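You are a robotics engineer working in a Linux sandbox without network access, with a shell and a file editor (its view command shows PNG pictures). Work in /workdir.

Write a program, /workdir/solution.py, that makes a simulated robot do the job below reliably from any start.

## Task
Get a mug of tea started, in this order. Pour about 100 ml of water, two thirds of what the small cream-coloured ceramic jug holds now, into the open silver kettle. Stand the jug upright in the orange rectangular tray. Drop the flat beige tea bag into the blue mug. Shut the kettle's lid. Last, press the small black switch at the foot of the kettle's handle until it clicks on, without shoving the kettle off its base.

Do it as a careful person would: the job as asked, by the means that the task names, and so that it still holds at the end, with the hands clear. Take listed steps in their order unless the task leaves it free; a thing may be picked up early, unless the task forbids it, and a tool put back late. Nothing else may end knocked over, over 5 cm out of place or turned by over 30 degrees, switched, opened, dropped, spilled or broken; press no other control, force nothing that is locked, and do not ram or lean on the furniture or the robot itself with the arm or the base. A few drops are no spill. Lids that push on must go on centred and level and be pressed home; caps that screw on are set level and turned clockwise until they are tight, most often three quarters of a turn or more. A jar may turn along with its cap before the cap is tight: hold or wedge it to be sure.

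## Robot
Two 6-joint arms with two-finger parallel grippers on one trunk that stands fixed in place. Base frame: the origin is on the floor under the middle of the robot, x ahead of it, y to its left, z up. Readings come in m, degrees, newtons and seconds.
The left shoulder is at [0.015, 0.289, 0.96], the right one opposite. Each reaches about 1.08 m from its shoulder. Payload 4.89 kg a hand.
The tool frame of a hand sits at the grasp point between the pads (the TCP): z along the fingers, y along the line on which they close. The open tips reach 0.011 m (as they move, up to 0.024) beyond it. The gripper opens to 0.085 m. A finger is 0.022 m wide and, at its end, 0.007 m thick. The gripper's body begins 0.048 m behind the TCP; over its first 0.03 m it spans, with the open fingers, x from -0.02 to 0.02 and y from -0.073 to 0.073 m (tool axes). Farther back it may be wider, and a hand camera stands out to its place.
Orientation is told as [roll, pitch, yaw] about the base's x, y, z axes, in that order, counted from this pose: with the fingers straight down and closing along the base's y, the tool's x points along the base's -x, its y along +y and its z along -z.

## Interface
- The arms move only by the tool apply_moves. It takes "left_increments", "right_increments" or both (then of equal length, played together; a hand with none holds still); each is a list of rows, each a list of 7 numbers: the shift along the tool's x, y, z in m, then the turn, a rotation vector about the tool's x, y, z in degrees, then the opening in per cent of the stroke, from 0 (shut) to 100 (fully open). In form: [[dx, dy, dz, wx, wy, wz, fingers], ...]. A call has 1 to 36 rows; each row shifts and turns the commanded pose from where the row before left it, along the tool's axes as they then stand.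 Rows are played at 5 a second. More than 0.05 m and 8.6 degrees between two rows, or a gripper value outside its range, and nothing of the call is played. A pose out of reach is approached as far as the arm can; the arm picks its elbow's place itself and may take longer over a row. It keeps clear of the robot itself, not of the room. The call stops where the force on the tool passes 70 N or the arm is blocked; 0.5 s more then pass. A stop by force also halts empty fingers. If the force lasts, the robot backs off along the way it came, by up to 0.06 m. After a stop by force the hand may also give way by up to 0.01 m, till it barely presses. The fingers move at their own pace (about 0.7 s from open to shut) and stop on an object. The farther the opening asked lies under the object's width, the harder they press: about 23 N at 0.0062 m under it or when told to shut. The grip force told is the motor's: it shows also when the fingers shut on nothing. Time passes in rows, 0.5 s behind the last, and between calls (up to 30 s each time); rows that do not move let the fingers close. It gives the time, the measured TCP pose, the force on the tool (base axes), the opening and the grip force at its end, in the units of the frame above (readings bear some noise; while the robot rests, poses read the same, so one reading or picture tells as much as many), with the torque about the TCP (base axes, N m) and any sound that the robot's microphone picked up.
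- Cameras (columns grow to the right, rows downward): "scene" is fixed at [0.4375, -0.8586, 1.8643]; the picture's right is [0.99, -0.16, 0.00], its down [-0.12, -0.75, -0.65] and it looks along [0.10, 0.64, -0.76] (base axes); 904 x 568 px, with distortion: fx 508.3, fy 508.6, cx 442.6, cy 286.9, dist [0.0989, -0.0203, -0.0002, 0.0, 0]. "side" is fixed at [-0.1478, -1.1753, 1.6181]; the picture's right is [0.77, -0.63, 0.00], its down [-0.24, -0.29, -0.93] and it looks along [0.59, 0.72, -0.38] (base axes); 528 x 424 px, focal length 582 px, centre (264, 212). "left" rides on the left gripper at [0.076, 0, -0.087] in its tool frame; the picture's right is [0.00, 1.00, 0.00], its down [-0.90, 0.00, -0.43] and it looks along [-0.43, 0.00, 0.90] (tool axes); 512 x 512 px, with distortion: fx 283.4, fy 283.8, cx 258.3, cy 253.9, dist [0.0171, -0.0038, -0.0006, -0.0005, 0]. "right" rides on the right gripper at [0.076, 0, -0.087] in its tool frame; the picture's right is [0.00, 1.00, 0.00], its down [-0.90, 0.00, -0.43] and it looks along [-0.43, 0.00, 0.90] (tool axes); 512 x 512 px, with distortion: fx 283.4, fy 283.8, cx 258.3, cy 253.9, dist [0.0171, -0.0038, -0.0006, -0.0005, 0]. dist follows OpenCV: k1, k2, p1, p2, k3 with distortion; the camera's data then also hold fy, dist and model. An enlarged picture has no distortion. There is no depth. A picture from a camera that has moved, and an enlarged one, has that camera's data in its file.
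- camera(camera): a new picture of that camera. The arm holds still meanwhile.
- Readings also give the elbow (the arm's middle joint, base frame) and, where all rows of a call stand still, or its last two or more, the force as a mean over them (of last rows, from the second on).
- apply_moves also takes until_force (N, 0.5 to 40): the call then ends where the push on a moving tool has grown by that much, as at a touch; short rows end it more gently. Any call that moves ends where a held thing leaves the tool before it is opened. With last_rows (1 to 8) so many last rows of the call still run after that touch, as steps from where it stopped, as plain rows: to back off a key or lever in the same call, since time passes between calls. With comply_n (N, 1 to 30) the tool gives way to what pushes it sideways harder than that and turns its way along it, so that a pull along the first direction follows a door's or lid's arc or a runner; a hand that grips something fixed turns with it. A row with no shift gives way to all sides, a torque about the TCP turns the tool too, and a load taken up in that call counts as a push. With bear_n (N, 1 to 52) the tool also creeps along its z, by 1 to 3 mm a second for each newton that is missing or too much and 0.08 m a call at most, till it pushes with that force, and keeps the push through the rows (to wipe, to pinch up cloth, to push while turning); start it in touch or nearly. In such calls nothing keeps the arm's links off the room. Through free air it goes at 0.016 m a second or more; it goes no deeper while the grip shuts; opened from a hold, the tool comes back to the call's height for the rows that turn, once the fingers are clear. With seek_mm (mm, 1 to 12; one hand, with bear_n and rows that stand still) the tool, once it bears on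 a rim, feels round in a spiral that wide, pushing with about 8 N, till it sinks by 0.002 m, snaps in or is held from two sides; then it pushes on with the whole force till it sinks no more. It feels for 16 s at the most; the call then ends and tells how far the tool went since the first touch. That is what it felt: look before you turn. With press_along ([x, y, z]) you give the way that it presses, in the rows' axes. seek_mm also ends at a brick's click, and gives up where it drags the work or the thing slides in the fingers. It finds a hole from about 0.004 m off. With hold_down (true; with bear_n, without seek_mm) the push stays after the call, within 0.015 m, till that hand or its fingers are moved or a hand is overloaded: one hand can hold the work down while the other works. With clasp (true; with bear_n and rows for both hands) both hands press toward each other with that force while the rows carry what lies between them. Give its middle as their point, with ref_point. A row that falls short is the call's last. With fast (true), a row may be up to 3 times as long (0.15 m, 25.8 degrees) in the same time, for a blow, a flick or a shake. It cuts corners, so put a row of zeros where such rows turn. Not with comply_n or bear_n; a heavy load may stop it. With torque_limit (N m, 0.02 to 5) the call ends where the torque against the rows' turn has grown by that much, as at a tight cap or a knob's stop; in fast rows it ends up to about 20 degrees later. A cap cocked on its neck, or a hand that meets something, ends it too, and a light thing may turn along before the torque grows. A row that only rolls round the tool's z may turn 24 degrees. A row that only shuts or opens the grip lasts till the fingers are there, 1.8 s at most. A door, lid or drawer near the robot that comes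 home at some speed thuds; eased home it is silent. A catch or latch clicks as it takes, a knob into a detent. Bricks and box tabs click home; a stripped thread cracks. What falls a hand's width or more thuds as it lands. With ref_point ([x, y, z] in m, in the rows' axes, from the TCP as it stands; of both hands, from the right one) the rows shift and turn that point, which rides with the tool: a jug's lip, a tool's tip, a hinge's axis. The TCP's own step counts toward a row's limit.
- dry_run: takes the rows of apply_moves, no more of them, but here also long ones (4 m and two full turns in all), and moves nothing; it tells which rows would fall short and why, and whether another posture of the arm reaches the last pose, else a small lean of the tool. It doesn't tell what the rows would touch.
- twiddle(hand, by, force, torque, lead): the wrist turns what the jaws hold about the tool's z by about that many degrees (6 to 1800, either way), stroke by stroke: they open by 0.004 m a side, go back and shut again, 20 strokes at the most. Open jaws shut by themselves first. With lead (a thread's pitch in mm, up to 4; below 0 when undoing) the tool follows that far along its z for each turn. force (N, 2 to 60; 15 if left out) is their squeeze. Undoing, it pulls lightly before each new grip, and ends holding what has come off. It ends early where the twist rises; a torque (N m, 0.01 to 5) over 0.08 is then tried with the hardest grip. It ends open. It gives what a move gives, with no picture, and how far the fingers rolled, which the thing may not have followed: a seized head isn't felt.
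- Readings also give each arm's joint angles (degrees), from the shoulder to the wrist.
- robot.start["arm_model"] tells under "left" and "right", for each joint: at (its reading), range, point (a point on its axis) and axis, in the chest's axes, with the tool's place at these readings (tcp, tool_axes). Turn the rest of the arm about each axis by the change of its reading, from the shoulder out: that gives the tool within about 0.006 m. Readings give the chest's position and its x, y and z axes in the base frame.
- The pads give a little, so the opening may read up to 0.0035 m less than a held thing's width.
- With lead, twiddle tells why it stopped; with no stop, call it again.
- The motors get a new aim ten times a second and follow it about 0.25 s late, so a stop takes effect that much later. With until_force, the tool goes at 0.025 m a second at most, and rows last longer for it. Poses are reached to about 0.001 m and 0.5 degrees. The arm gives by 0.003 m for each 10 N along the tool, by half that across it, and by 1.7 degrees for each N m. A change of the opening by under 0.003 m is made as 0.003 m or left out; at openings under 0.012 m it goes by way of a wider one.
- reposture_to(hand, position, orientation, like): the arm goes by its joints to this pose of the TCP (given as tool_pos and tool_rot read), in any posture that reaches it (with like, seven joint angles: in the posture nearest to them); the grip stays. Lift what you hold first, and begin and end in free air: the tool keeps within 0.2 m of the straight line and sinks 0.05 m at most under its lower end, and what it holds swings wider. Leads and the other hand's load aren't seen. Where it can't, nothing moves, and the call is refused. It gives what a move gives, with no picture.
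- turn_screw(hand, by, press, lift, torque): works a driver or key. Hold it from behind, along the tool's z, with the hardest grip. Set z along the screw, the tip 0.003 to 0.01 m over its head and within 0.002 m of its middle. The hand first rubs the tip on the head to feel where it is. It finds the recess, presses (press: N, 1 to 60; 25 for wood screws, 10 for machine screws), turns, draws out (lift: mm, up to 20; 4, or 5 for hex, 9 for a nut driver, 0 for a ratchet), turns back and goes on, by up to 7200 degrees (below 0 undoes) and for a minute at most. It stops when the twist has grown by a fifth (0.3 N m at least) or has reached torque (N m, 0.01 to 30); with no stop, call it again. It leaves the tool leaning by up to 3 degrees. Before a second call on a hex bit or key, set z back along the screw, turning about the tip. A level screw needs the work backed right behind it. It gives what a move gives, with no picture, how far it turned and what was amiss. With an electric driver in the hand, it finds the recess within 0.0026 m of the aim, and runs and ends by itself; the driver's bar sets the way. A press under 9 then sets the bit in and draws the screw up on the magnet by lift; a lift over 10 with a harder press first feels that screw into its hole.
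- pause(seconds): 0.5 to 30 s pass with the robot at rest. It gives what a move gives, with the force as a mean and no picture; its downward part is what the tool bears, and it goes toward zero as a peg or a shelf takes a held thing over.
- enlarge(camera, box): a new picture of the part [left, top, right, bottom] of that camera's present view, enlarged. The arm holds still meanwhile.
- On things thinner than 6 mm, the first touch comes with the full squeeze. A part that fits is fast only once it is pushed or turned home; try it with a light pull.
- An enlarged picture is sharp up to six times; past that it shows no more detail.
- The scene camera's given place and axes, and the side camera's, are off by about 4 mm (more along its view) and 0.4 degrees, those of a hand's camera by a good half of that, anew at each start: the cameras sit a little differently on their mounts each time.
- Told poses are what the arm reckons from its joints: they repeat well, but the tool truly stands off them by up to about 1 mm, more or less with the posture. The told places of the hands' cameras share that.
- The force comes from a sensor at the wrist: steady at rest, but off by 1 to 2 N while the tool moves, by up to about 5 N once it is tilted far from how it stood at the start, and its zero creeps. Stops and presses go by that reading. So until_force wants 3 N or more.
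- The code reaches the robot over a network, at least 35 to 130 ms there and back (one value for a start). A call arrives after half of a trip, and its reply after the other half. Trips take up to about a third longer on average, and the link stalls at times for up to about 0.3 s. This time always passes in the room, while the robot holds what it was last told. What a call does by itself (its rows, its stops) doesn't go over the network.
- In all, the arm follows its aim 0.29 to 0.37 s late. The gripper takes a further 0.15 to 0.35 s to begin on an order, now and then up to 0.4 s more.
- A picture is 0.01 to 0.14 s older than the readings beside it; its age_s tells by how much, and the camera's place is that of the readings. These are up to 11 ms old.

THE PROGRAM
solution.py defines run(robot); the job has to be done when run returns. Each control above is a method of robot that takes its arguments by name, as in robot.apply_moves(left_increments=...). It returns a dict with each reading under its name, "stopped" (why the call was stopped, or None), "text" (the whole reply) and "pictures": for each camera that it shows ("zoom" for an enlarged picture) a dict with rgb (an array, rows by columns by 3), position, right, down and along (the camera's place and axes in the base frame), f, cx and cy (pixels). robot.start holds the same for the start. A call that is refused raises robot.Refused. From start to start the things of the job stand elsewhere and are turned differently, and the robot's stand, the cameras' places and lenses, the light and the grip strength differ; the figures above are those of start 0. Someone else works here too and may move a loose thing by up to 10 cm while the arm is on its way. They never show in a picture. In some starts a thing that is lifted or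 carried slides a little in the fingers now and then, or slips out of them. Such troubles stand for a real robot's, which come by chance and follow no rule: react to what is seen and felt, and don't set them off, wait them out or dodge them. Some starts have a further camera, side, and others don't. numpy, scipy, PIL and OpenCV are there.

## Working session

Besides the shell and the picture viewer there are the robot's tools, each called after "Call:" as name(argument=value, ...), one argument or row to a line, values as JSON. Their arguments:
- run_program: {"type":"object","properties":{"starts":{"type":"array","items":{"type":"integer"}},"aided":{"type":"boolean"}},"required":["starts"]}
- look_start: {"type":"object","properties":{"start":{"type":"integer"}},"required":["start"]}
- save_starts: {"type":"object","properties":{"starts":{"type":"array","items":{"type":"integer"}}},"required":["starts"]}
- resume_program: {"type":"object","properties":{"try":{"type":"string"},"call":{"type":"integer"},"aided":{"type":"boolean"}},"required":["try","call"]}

Start 0 reads:
t: 0.0
left_tool_pos: [0.3432, 0.1815, 1.331]
left_tool_rot: [0.0, 0.0, 0.0]
left_wrist_force: [0.0, 0.0, 0.0]
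left_ft_torque: [0.0, 0.0, 0.0]
left_opening: 0.0851
left_gripper_force: 0.0
left_joint angles: [18.9, -12.6, 0.0, 72.3, 59.6, 90.0, 18.9]
left_elbow: [-0.03, 0.4441, 1.3748]
right_tool_pos: [0.3644, -0.1318, 1.3307]
right_tool_rot: [0.1, 0.0, 0.2]
right_wrist_force: [0.0, 0.0, 0.0]
right_ft_torque: [0.0, 0.0, 0.0]
right_opening: 0.0851
right_gripper_force: 0.2
right_joint angles: [24.7, -6.2, 0.0, 67.2, 61.0, 89.9, 24.6]
right_elbow: [0.015, -0.4331, 1.383]
chest position: [-0.0001, -0.0001, 0.96]
chest axes: [[1.0, 0.0, 0.0], [0.0, 1.0, 0.0], [0.0, 0.0, 1.0]]
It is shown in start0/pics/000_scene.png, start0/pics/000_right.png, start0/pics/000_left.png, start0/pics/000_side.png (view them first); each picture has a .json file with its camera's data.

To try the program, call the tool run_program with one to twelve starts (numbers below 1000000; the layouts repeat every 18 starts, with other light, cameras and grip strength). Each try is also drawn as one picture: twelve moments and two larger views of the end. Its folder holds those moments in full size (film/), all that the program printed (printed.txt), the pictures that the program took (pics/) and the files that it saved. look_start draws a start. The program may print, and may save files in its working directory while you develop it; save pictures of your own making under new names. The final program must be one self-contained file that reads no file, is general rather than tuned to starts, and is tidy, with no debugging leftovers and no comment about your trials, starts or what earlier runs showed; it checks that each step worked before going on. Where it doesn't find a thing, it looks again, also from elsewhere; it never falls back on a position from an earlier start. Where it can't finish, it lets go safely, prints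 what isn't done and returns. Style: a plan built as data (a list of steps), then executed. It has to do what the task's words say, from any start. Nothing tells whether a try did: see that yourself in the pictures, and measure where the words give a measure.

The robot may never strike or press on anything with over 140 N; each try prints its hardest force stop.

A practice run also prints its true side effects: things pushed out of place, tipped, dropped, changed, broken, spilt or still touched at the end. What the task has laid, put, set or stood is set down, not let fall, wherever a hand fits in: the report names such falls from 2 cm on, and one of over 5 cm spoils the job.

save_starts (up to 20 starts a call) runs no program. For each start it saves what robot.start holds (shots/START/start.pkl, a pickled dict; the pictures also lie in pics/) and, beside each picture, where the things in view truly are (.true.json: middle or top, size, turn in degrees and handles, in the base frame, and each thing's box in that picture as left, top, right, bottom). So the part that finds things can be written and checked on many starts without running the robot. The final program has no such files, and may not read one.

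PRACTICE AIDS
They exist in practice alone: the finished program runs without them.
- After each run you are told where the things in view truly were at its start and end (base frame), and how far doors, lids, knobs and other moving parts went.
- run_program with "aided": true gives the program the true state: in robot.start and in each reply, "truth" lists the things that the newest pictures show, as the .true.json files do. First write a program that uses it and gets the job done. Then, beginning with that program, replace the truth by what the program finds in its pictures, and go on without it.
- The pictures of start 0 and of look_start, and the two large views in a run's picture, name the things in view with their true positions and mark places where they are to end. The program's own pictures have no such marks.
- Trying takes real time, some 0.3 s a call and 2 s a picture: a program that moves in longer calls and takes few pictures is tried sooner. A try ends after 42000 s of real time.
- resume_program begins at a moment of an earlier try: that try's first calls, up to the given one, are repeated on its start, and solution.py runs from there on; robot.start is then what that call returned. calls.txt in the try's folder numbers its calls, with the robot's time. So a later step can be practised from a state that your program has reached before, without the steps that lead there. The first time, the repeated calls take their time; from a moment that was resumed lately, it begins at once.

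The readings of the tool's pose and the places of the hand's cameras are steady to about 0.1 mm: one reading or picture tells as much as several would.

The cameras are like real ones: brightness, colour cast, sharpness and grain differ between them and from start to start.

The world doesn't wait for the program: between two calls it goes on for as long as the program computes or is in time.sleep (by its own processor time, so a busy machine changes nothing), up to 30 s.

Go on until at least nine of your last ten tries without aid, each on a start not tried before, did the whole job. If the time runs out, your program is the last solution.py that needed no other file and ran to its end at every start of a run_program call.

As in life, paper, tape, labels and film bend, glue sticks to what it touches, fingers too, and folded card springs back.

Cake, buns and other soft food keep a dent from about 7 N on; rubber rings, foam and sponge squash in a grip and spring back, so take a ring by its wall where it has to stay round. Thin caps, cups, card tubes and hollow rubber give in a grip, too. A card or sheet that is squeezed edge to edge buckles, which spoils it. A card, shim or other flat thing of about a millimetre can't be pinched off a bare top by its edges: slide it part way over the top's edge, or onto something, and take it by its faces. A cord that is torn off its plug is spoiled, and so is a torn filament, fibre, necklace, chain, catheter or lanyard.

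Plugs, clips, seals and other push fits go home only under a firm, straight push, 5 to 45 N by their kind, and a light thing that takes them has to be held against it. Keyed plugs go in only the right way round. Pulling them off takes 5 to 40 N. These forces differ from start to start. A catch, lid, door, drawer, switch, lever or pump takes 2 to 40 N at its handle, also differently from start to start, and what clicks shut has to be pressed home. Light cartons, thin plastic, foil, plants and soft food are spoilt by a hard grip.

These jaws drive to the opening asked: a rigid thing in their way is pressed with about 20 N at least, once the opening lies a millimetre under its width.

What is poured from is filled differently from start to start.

```bash
cd /workdir; ls -laR . | head -50; cat start0/pics/*.json; nproc; free -g; python3 -c "import cv2, scipy, numpy; print(cv2.__version__, scipy.__version__, numpy.__version__)"; pip list 2>/dev/null
```

```text
.:
total 16
drwxr-xr-x  4 agent agent 4096 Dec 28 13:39 .
drwxr-xr-x 22 root  root  4096 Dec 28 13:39 ..
drwxr-xr-x  2 agent agent 4096 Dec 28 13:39 pics
drwxr-xr-x  3 agent agent 4096 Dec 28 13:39 start0

./pics:
total 8
drwxr-xr-x 2 agent agent 4096 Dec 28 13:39 .
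drwxr-xr-x 4 agent agent 4096 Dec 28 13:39 ..

./start0:
total 12
drwxr-xr-x 3 agent agent 4096 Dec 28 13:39 .
drwxr-xr-x 4 agent agent 4096 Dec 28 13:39 ..
drwxr-xr-x 2 agent agent 4096 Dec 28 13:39 pics

./start0/pics:
total 1660
drwxr-xr-x 2 agent agent   4096 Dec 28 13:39 .
drwxr-xr-x 3 agent agent   4096 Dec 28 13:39 ..
-rw-r--r-- 1 agent agent    274 Jan  1  1970 000_left.json
-rw-r--r-- 1 agent agent 302106 Jan  1  1970 000_left.png
-rw-r--r-- 1 agent agent    274 Jan  1  1970 000_right.json
-rw-r--r-- 1 agent agent 324598 Jan  1  1970 000_right.png
-rw-r--r-- 1 agent agent    273 Jan  1  1970 000_scene.json
-rw-r--r-- 1 agent agent 681078 Jan  1  1970 000_scene.png
-rw-r--r-- 1 agent agent    200 Jan  1  1970 000_side.json
-rw-r--r-- 1 agent agent 358367 Jan  1  1970 000_side.png
{"position": [0.2673, 0.1821, 1.418], "right": [-0.0008, 1.0, 0.0009], "down": [0.9031, 0.0003, 0.4295], "along": [0.4295, 0.0012, -0.9031], "f": 283.4, "cx": 258.3, "cy": 253.9, "fy": 283.8, "dist": [0.0171, -0.0038, -0.0006, -0.0005, 0], "model": "radial", "age_s": 0.015}{"position": [0.2893, -0.1322, 1.4167], "right": [-0.0028, 1.0, 0.0029], "down": [0.903, 0.0013, 0.4296], "along": [0.4296, 0.0039, -0.903], "f": 283.4, "cx": 258.3, "cy": 253.9, "fy": 283.8, "dist": [0.0171, -0.0038, -0.0006, -0.0005, 0], "model": "radial", "age_s": 0.041}{"position": [0.4375, -0.8586, 1.8643], "right": [0.9869, -0.161, 0.0], "down": [-0.123, -0.7538, -0.6455], "along": [0.1039, 0.6371, -0.7637], "f": 508.3, "cx": 442.6, "cy": 286.9, "fy": 508.6, "dist": [0.0989, -0.0203, -0.0002, 0.0, 0], "model": "radial", "age_s": 0.041}{"position": [-0.1478, -1.1753, 1.6181], "right": [0.7728, -0.6346, 0.0], "down": [-0.2393, -0.2914, -0.9262], "along": [0.5878, 0.7157, -0.3771], "f": 582.5, "cx": 264.0, "cy": 212.0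, "age_s": 0.034}2
               total        used        free      shared  buff/cache   available
Mem:               3           0           3           0           0           3
Swap:              0           0           0
4.12.0 1.16.1 2.3.5
```

View /workdir/start0/pics/000_scene.png

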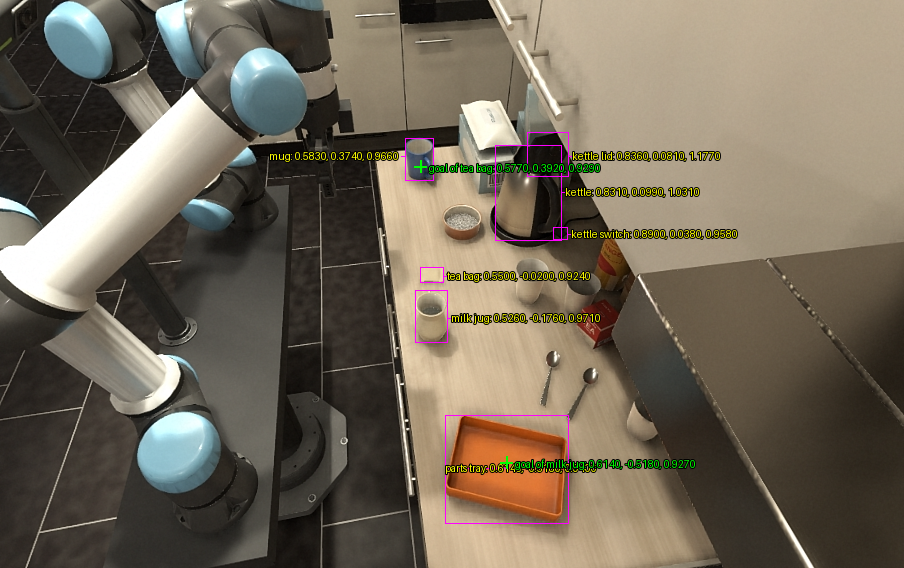

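View /workdir/start0/pics/000_right.png

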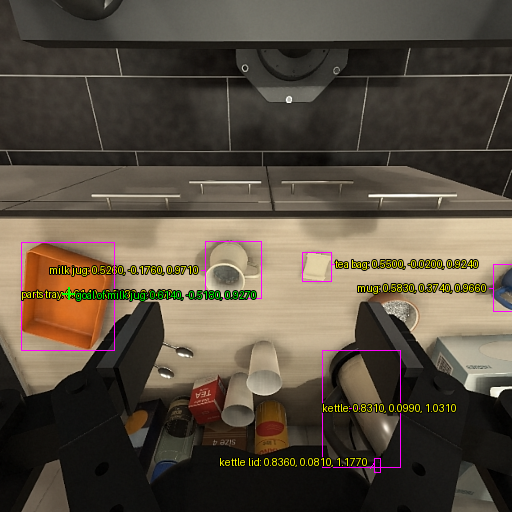

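View /workdir/start0/pics/000_left.png

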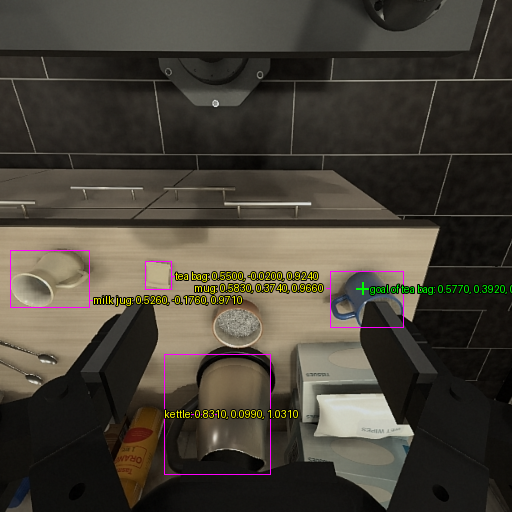

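View /workdir/start0/pics/000_side.png

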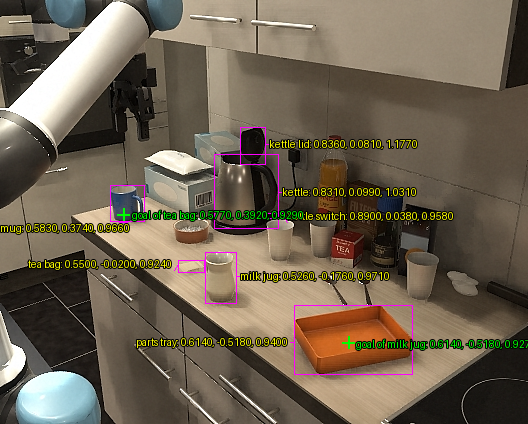

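Call:
save_starts(
  starts=[0,1,2,3,4,5,6,7,8,9,10,11,12,13,14,15,16,17],
)

```text
shots/0: start.pkl, pics/000_scene.true.json, pics/000_right.true.json, pics/000_left.true.json, pics/000_side.true.json
shots/1: start.pkl, pics/000_scene.true.json, pics/000_right.true.json, pics/000_left.true.json, pics/000_side.true.json
shots/2: start.pkl, pics/000_scene.true.json, pics/000_right.true.json, pics/000_left.true.json, pics/000_side.true.json
shots/3: start.pkl, pics/000_scene.true.json, pics/000_right.true.json, pics/000_left.true.json, pics/000_side.true.json
shots/4: start.pkl, pics/000_scene.true.json, pics/000_right.true.json, pics/000_left.true.json, pics/000_side.true.json
shots/5: start.pkl, pics/000_scene.true.json, pics/000_right.true.json, pics/000_left.true.json, pics/000_side.true.json
shots/6: start.pkl, pics/000_scene.true.json, pics/000_right.true.json, pics/000_left.true.json, pics/000_side.true.json
shots/7: start.pkl, pics/000_scene.true.json, pics/000_right.true.json, pics/000_left.true.json, pics/000_side.true.json
shots/8: start.pkl, pics/000_scene.true.json, pics/000_right.true.json, pics/000_left.true.json, pics/000_side.true.json
shots/9: start.pkl, pics/000_scene.true.json, pics/000_right.true.json, pics/000_left.true.json, pics/000_side.true.json
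shots/10: start.pkl, pics/000_scene.true.json, pics/000_right.true.json, pics/000_left.true.json, pics/000_side.true.json
shots/11: start.pkl, pics/000_scene.true.json, pics/000_right.true.json, pics/000_left.true.json, pics/000_side.true.json
shots/12: start.pkl, pics/000_scene.true.json, pics/000_right.true.json, pics/000_left.true.json, pics/000_side.true.json
shots/13: start.pkl, pics/000_scene.true.json, pics/000_right.true.json, pics/000_left.true.json, pics/000_side.true.json
shots/14: start.pkl, pics/000_scene.true.json, pics/000_right.true.json, pics/000_left.true.json, pics/000_side.true.json
shots/15: start.pkl, pics/000_scene.true.json, pics/000_right.true.json, pics/000_left.true.json, pics/000_side.true.json
shots/16: start.pkl, pics/000_scene.true.json, pics/000_right.true.json, pics/000_left.true.json, pics/000_side.true.json
shots/17: start.pkl, pics/000_scene.true.json, pics/000_right.true.json, pics/000_left.true.json, pics/000_side.true.json
```

```bash
cd /workdir; ls shots/0 shots/0/pics; for c in scene right left side; do cat shots/0/pics/000_$c.true.json; echo; done; python3 -c "
import pickle
s=pickle.load(open('shots/0/start.pkl','rb'))
for k,v in s.items():
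    if k=='pictures':
        for c,p in v.items(): print(c,{a:(b if a!='rgb' else b.shape) for a,b in p.items()})
    else: print(k,':',v)
"
```

```text
shots/0:
pics
start.pkl

shots/0/pics:
000_left.json
000_left.png
000_left.true.json
000_right.json
000_right.png
000_right.true.json
000_scene.json
000_scene.png
000_scene.true.json
000_side.json
000_side.png
000_side.true.json
{"time_s": 0.0, "things": [{"name": "milk jug", "centre": [0.526, -0.176, 0.971], "size": [0.071, 0.096, 0.101], "yaw": -4.0, "tilt": 0, "foot_top_z": [0.92, 1.021], "box": [415, 290, 447, 342]}, {"name": "kettle", "centre": [0.831, 0.099, 1.031], "size": [0.219, 0.16, 0.19], "yaw": -78.0, "tilt": 0, "foot_top_z": [0.936, 1.126], "handles": [[0.85, 0.009, 1.04]], "box": [495, 145, 561, 240]}, {"name": "parts tray", "centre": [0.614, -0.518, 0.94], "size": [0.14, 0.2, 0.04], "yaw": 68.0, "tilt": 0, "foot_top_z": [0.92, 0.96], "box": [445, 415, 568, 523]}, {"name": "tea bag", "centre": [0.55, -0.02, 0.924], "corners": [[0.582, -0.003, 0.924], [0.526, 0.007, 0.924], [0.518, -0.037, 0.924], [0.574, -0.047, 0.925]], "top_z": 0.927, "box": [420, 267, 443, 282]}, {"name": "mug", "centre": [0.583, 0.374, 0.966], "size": [0.117, 0.078, 0.092], "yaw": -72.0, "tilt": 0, "foot_top_z": [0.92, 1.012], "handles": [[0.598, 0.325, 0.972]], "box": [405, 138, 433, 180]}, {"name": "kettle lid", "centre": [0.836, 0.081, 1.177], "handles": [[0.839, 0.06, 1.195]], "moves": "turns", "axis": [0.98, 0.21, 0.0], "pivot": [0.837, 0.073, 1.125], "now": 82.0, "shut_open": [0.0, 82.0], "box": [527, 132, 568, 176]}, {"name": "kettle switch", "centre": [0.89, 0.038, 0.958], "handles": [[0.893, 0.034, 0.962]], "moves": "turns", "axis": [0.81, 0.59, 0.0], "pivot": [0.868, 0.069, 0.958], "now": -0.0, "shut_open": [0.0, 14.0], "box":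 [553, 227, 567, 239]}]}
{"time_s": 0.0, "things": [{"name": "milk jug", "centre": [0.526, -0.176, 0.971], "size": [0.071, 0.096, 0.101], "yaw": -4.0, "tilt": 0, "foot_top_z": [0.92, 1.021], "box": [205, 241, 261, 298]}, {"name": "kettle", "centre": [0.831, 0.099, 1.031], "size": [0.219, 0.16, 0.19], "yaw": -78.0, "tilt": 0, "foot_top_z": [0.936, 1.126], "handles": [[0.85, 0.009, 1.04]], "box": [322, 350, 400, 467]}, {"name": "parts tray", "centre": [0.614, -0.518, 0.94], "size": [0.14, 0.2, 0.04], "yaw": 68.0, "tilt": 0, "foot_top_z": [0.92, 0.96], "box": [21, 242, 114, 350]}, {"name": "tea bag", "centre": [0.55, -0.02, 0.924], "corners": [[0.582, -0.003, 0.924], [0.526, 0.007, 0.924], [0.518, -0.037, 0.924], [0.574, -0.047, 0.925]], "top_z": 0.927, "box": [302, 252, 331, 281]}, {"name": "mug", "centre": [0.583, 0.374, 0.966], "size": [0.117, 0.078, 0.092], "yaw": -72.0, "tilt": 0, "foot_top_z": [0.92, 1.012], "handles": [[0.598, 0.325, 0.972]], "box": [493, 264, 517, 311]}, {"name": "kettle lid", "centre": [0.836, 0.081, 1.177], "handles": [[0.839, 0.06, 1.195]], "moves": "turns", "axis": [0.98, 0.21, 0.0], "pivot": [0.837, 0.073, 1.125], "now": 82.0, "shut_open": [0.0, 82.0], "box": [374, 458, 380, 472]}, {"name": "kettle switch", "centre": [0.89, 0.038, 0.958], "handles": [[0.893, 0.034, 0.962]], "moves": "turns", "axis": [0.81, 0.59, 0.0], "pivot": [0.868, 0.069, 0.958], "now": -0.0, "shut_open": [0.0, 14.0]}]}
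{"time_s": 0.0, "things": [{"name": "milk jug", "centre": [0.526, -0.176, 0.971], "size": [0.071, 0.096, 0.101], "yaw": -4.0, "tilt": 0, "foot_top_z": [0.92, 1.021], "box": [10, 250, 89, 307]}, {"name": "kettle", "centre": [0.831, 0.099, 1.031], "size": [0.219, 0.16, 0.19], "yaw": -78.0, "tilt": 0, "foot_top_z": [0.936, 1.126], "handles": [[0.85, 0.009, 1.04]], "box": [164, 354, 270, 474]}, {"name": "parts tray", "centre": [0.614, -0.518, 0.94], "size": [0.14, 0.2, 0.04], "yaw": 68.0, "tilt": 0, "foot_top_z": [0.92, 0.96]}, {"name": "tea bag", "centre": [0.55, -0.02, 0.924], "corners": [[0.582, -0.003, 0.924], [0.526, 0.007, 0.924], [0.518, -0.037, 0.924], [0.574, -0.047, 0.925]], "top_z": 0.927, "box": [145, 261, 171, 289]}, {"name": "mug", "centre": [0.583, 0.374, 0.966], "size": [0.117, 0.078, 0.092], "yaw": -72.0, "tilt": 0, "foot_top_z": [0.92, 1.012], "handles": [[0.598, 0.325, 0.972]], "box": [330, 271, 403, 327]}, {"name": "kettle lid", "centre": [0.836, 0.081, 1.177], "handles": [[0.839, 0.06, 1.195]], "moves": "turns", "axis": [0.98, 0.21, 0.0], "pivot": [0.837, 0.073, 1.125], "now": 82.0, "shut_open": [0.0, 82.0]}, {"name": "kettle switch", "centre": [0.89, 0.038, 0.958], "handles": [[0.893, 0.034, 0.962]], "moves": "turns", "axis": [0.81, 0.59, 0.0], "pivot": [0.868, 0.069, 0.958], "now": -0.0, "shut_open": [0.0, 14.0]}]}
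{"time_s": 0.0, "things": [{"name": "milk jug", "centre": [0.526, -0.176, 0.971], "size": [0.071, 0.096, 0.101], "yaw": -4.0, "tilt": 0, "foot_top_z": [0.92, 1.021], "box": [205, 252, 236, 303]}, {"name": "kettle", "centre": [0.831, 0.099, 1.031], "size": [0.219, 0.16, 0.19], "yaw": -78.0, "tilt": 0, "foot_top_z": [0.936, 1.126], "handles": [[0.85, 0.009, 1.04]], "box": [214, 154, 278, 228]}, {"name": "parts tray", "centre": [0.614, -0.518, 0.94], "size": [0.14, 0.2, 0.04], "yaw": 68.0, "tilt": 0, "foot_top_z": [0.92, 0.96], "box": [294, 305, 412, 374]}, {"name": "tea bag", "centre": [0.55, -0.02, 0.924], "corners": [[0.582, -0.003, 0.924], [0.526, 0.007, 0.924], [0.518, -0.037, 0.924], [0.574, -0.047, 0.925]], "top_z": 0.927, "box": [178, 260, 204, 272]}, {"name": "mug", "centre": [0.583, 0.374, 0.966], "size": [0.117, 0.078, 0.092], "yaw": -72.0, "tilt": 0, "foot_top_z": [0.92, 1.012], "handles": [[0.598, 0.325, 0.972]], "box": [110, 185, 144, 221]}, {"name": "kettle lid", "centre": [0.836, 0.081, 1.177], "handles": [[0.839, 0.06, 1.195]], "moves": "turns", "axis": [0.98, 0.21, 0.0], "pivot": [0.837, 0.073, 1.125], "now": 82.0, "shut_open": [0.0, 82.0], "box": [240, 127, 265, 164]}, {"name": "kettle switch", "centre": [0.89, 0.038, 0.958], "handles": [[0.893, 0.034, 0.962]], "moves": "turns", "axis": [0.81, 0.59, 0.0], "pivot": [0.868, 0.069, 0.958], "now": -0.0, "shut_open": [0.0, 14.0], "box": [266, 213, 283, 218]}]}
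stopped : None
text : t: 0.0
left_tool_pos: [0.3432, 0.1815, 1.331]
left_tool_rot: [0.0, 0.0, 0.0]
left_wrist_force: [0.0, 0.0, 0.0]
left_ft_torque: [0.0, 0.0, 0.0]
left_opening: 0.0851
left_gripper_force: 0.0
left_joint angles: [18.9, -12.6, 0.0, 72.3, 59.6, 90.0, 18.9]
left_elbow: [-0.03, 0.4441, 1.3748]
right_tool_pos: [0.3644, -0.1318, 1.3307]
right_tool_rot: [0.1, 0.0, 0.2]
right_wrist_force: [0.0, 0.0, 0.0]
right_ft_torque: [0.0, 0.0, 0.0]
right_opening: 0.0851
right_gripper_force: 0.2
right_joint angles: [24.7, -6.2, 0.0, 67.2, 61.0, 89.9, 24.6]
right_elbow: [0.015, -0.4331, 1.383]
chest position: [-0.0001, -0.0001, 0.96]
chest axes: [[1.0, 0.0, 0.0], [0.0, 1.0, 0.0], [0.0, 0.0, 1.0]]
t : 0.0
left_tool_pos : [0.3432, 0.1815, 1.331]
left_tool_rot : [0.0, 0.0, 0.0]
left_wrist_force : [0.0, 0.0, 0.0]
left_ft_torque : [0.0, 0.0, 0.0]
left_opening : 0.0851
left_gripper_force : 0.0
left_joint angles : [18.9, -12.6, 0.0, 72.3, 59.6, 90.0, 18.9]
left_elbow : [-0.03, 0.4441, 1.3748]
right_tool_pos : [0.3644, -0.1318, 1.3307]
right_tool_rot : [0.1, 0.0, 0.2]
right_wrist_force : [0.0, 0.0, 0.0]
right_ft_torque : [0.0, 0.0, 0.0]
right_opening : 0.0851
right_gripper_force : 0.2
right_joint angles : [24.7, -6.2, 0.0, 67.2, 61.0, 89.9, 24.6]
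right_elbow : [0.015, -0.4331, 1.383]
chest position : [-0.0001, -0.0001, 0.96]
chest axes : [[1.0, 0.0, 0.0], [0.0, 1.0, 0.0], [0.0, 0.0, 1.0]]
scene {'position': array([ 0.4375, -0.8586,  1.8643]), 'right': array([ 0.9869, -0.161 ,  0.    ]), 'down': array([-0.123 , -0.7538, -0.6455]), 'along': array([ 0.1039,  0.6371, -0.7637]), 'f': 508.3, 'cx': 442.6, 'cy': 286.9, 'fy': 508.6, 'dist': array([ 0.0989, -0.0203, -0.0002,  0.    ,  0.    ]), 'model': 'radial', 'age_s': 0.041, 'rgb': (568, 904, 3)}
right {'position': array([ 0.2893, -0.1322,  1.4167]), 'right': array([-0.0028,  1.    ,  0.0029]), 'down': array([0.903 , 0.0013, 0.4296]), 'along': array([ 0.4296,  0.0039, -0.903 ]), 'f': 283.4, 'cx': 258.3, 'cy': 253.9, 'fy': 283.8, 'dist': array([ 0.0171, -0.0038, -0.0006, -0.0005,  0.    ]), 'model': 'radial', 'age_s': 0.041, 'rgb': (512, 512, 3)}
left {'position': array([0.2673, 0.1821, 1.418 ]), 'right': array([-8.e-04,  1.e+00,  9.e-04]), 'down': array([9.031e-01, 3.000e-04, 4.295e-01]), 'along': array([ 0.4295,  0.0012, -0.9031]), 'f': 283.4, 'cx': 258.3, 'cy': 253.9, 'fy': 283.8, 'dist': array([ 0.0171, -0.0038, -0.0006, -0.0005,  0.    ]), 'model': 'radial', 'age_s': 0.015, 'rgb': (512, 512, 3)}
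side {'position': array([-0.1478, -1.1753,  1.6181]), 'right': array([ 0.7728, -0.6346,  0.    ]), 'down': array([-0.2393, -0.2914, -0.9262]), 'along': array([ 0.5878,  0.7157, -0.3771]), 'f': 582.5, 'cx': 264.0, 'cy': 212.0, 'age_s': 0.034, 'rgb': (424, 528, 3)}
arm_model : {'left': {'at': [18.89, -12.65, 0.0, 72.26, 59.61, 90.0, 18.91], 'range': [[-170.0, 170.0], [-95.0, 112.0], [0.0, 0.0], [2.0, 164.0], [-66.0, 273.0], [-170.0, 170.0], [-175.0, 175.0]], 'point': [[0.06, 0.42, 0.0], [0.0153, 0.2894, 0.0], [0.0153, 0.2894, 0.0], [-0.0303, 0.4435, 0.4147], [0.2896, 0.334, 0.613], [0.2485, 0.2139, 0.613], [0.3431, 0.1815, 0.513]], 'axis': [[0.0, 0.0, -1.0], [0.3238, 0.9461, 0.0], [0.0, 0.0, 0.0], [0.3238, 0.9461, 0.0], [-0.3238, -0.9461, 0.0], [0.9461, -0.3238, 0.0001], [-0.0001, 0.0001, 1.0]], 'slides': [False, False, False, False, False, False, False], 'tcp': [0.3431, 0.1815, 0.371], 'tool_axes': [[-1.0, -0.0003, -0.0001], [-0.0003, 1.0, -0.0001], [0.0001, -0.0001, -1.0]]}, 'right': {'at': [24.73, -6.2, 0.0, 67.18, 61.05, 89.91, 24.58], 'range': [[-170.0, 170.0], [-95.0, 112.0], [0.0, 0.0], [2.0, 164.0], [-66.0, 273.0], [-170.0, 170.0], [-175.0, 175.0]], 'point': [[0.06, -0.42, 0.0], [0.0023, -0.2947, 0.0], [0.0023, -0.2947, 0.0], [0.0154, -0.4328, 0.4225], [0.3267, -0.2894, 0.6127], [0.2736, -0.1741, 0.6127], [0.3645, -0.1321, 0.5128]], 'axis': [[0.0, 0.0, 1.0], [-0.4183, 0.9083, 0.0], [0.0, 0.0, 0.0], [-0.4183, 0.9083, 0.0], [0.4183, -0.9083, 0.0], [-0.9083, -0.4183, -0.0011], [0.0004, 0.0018, -1.0]], 'slides': [False, False, False, False, False, False, False], 'tcp': [0.3645, -0.1318, 0.3707], 'tool_axes': [[-1.0, -0.0026, -0.0004], [-0.0026, 1.0, 0.0018], [0.0004, 0.0018, -1.0]]}}
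```

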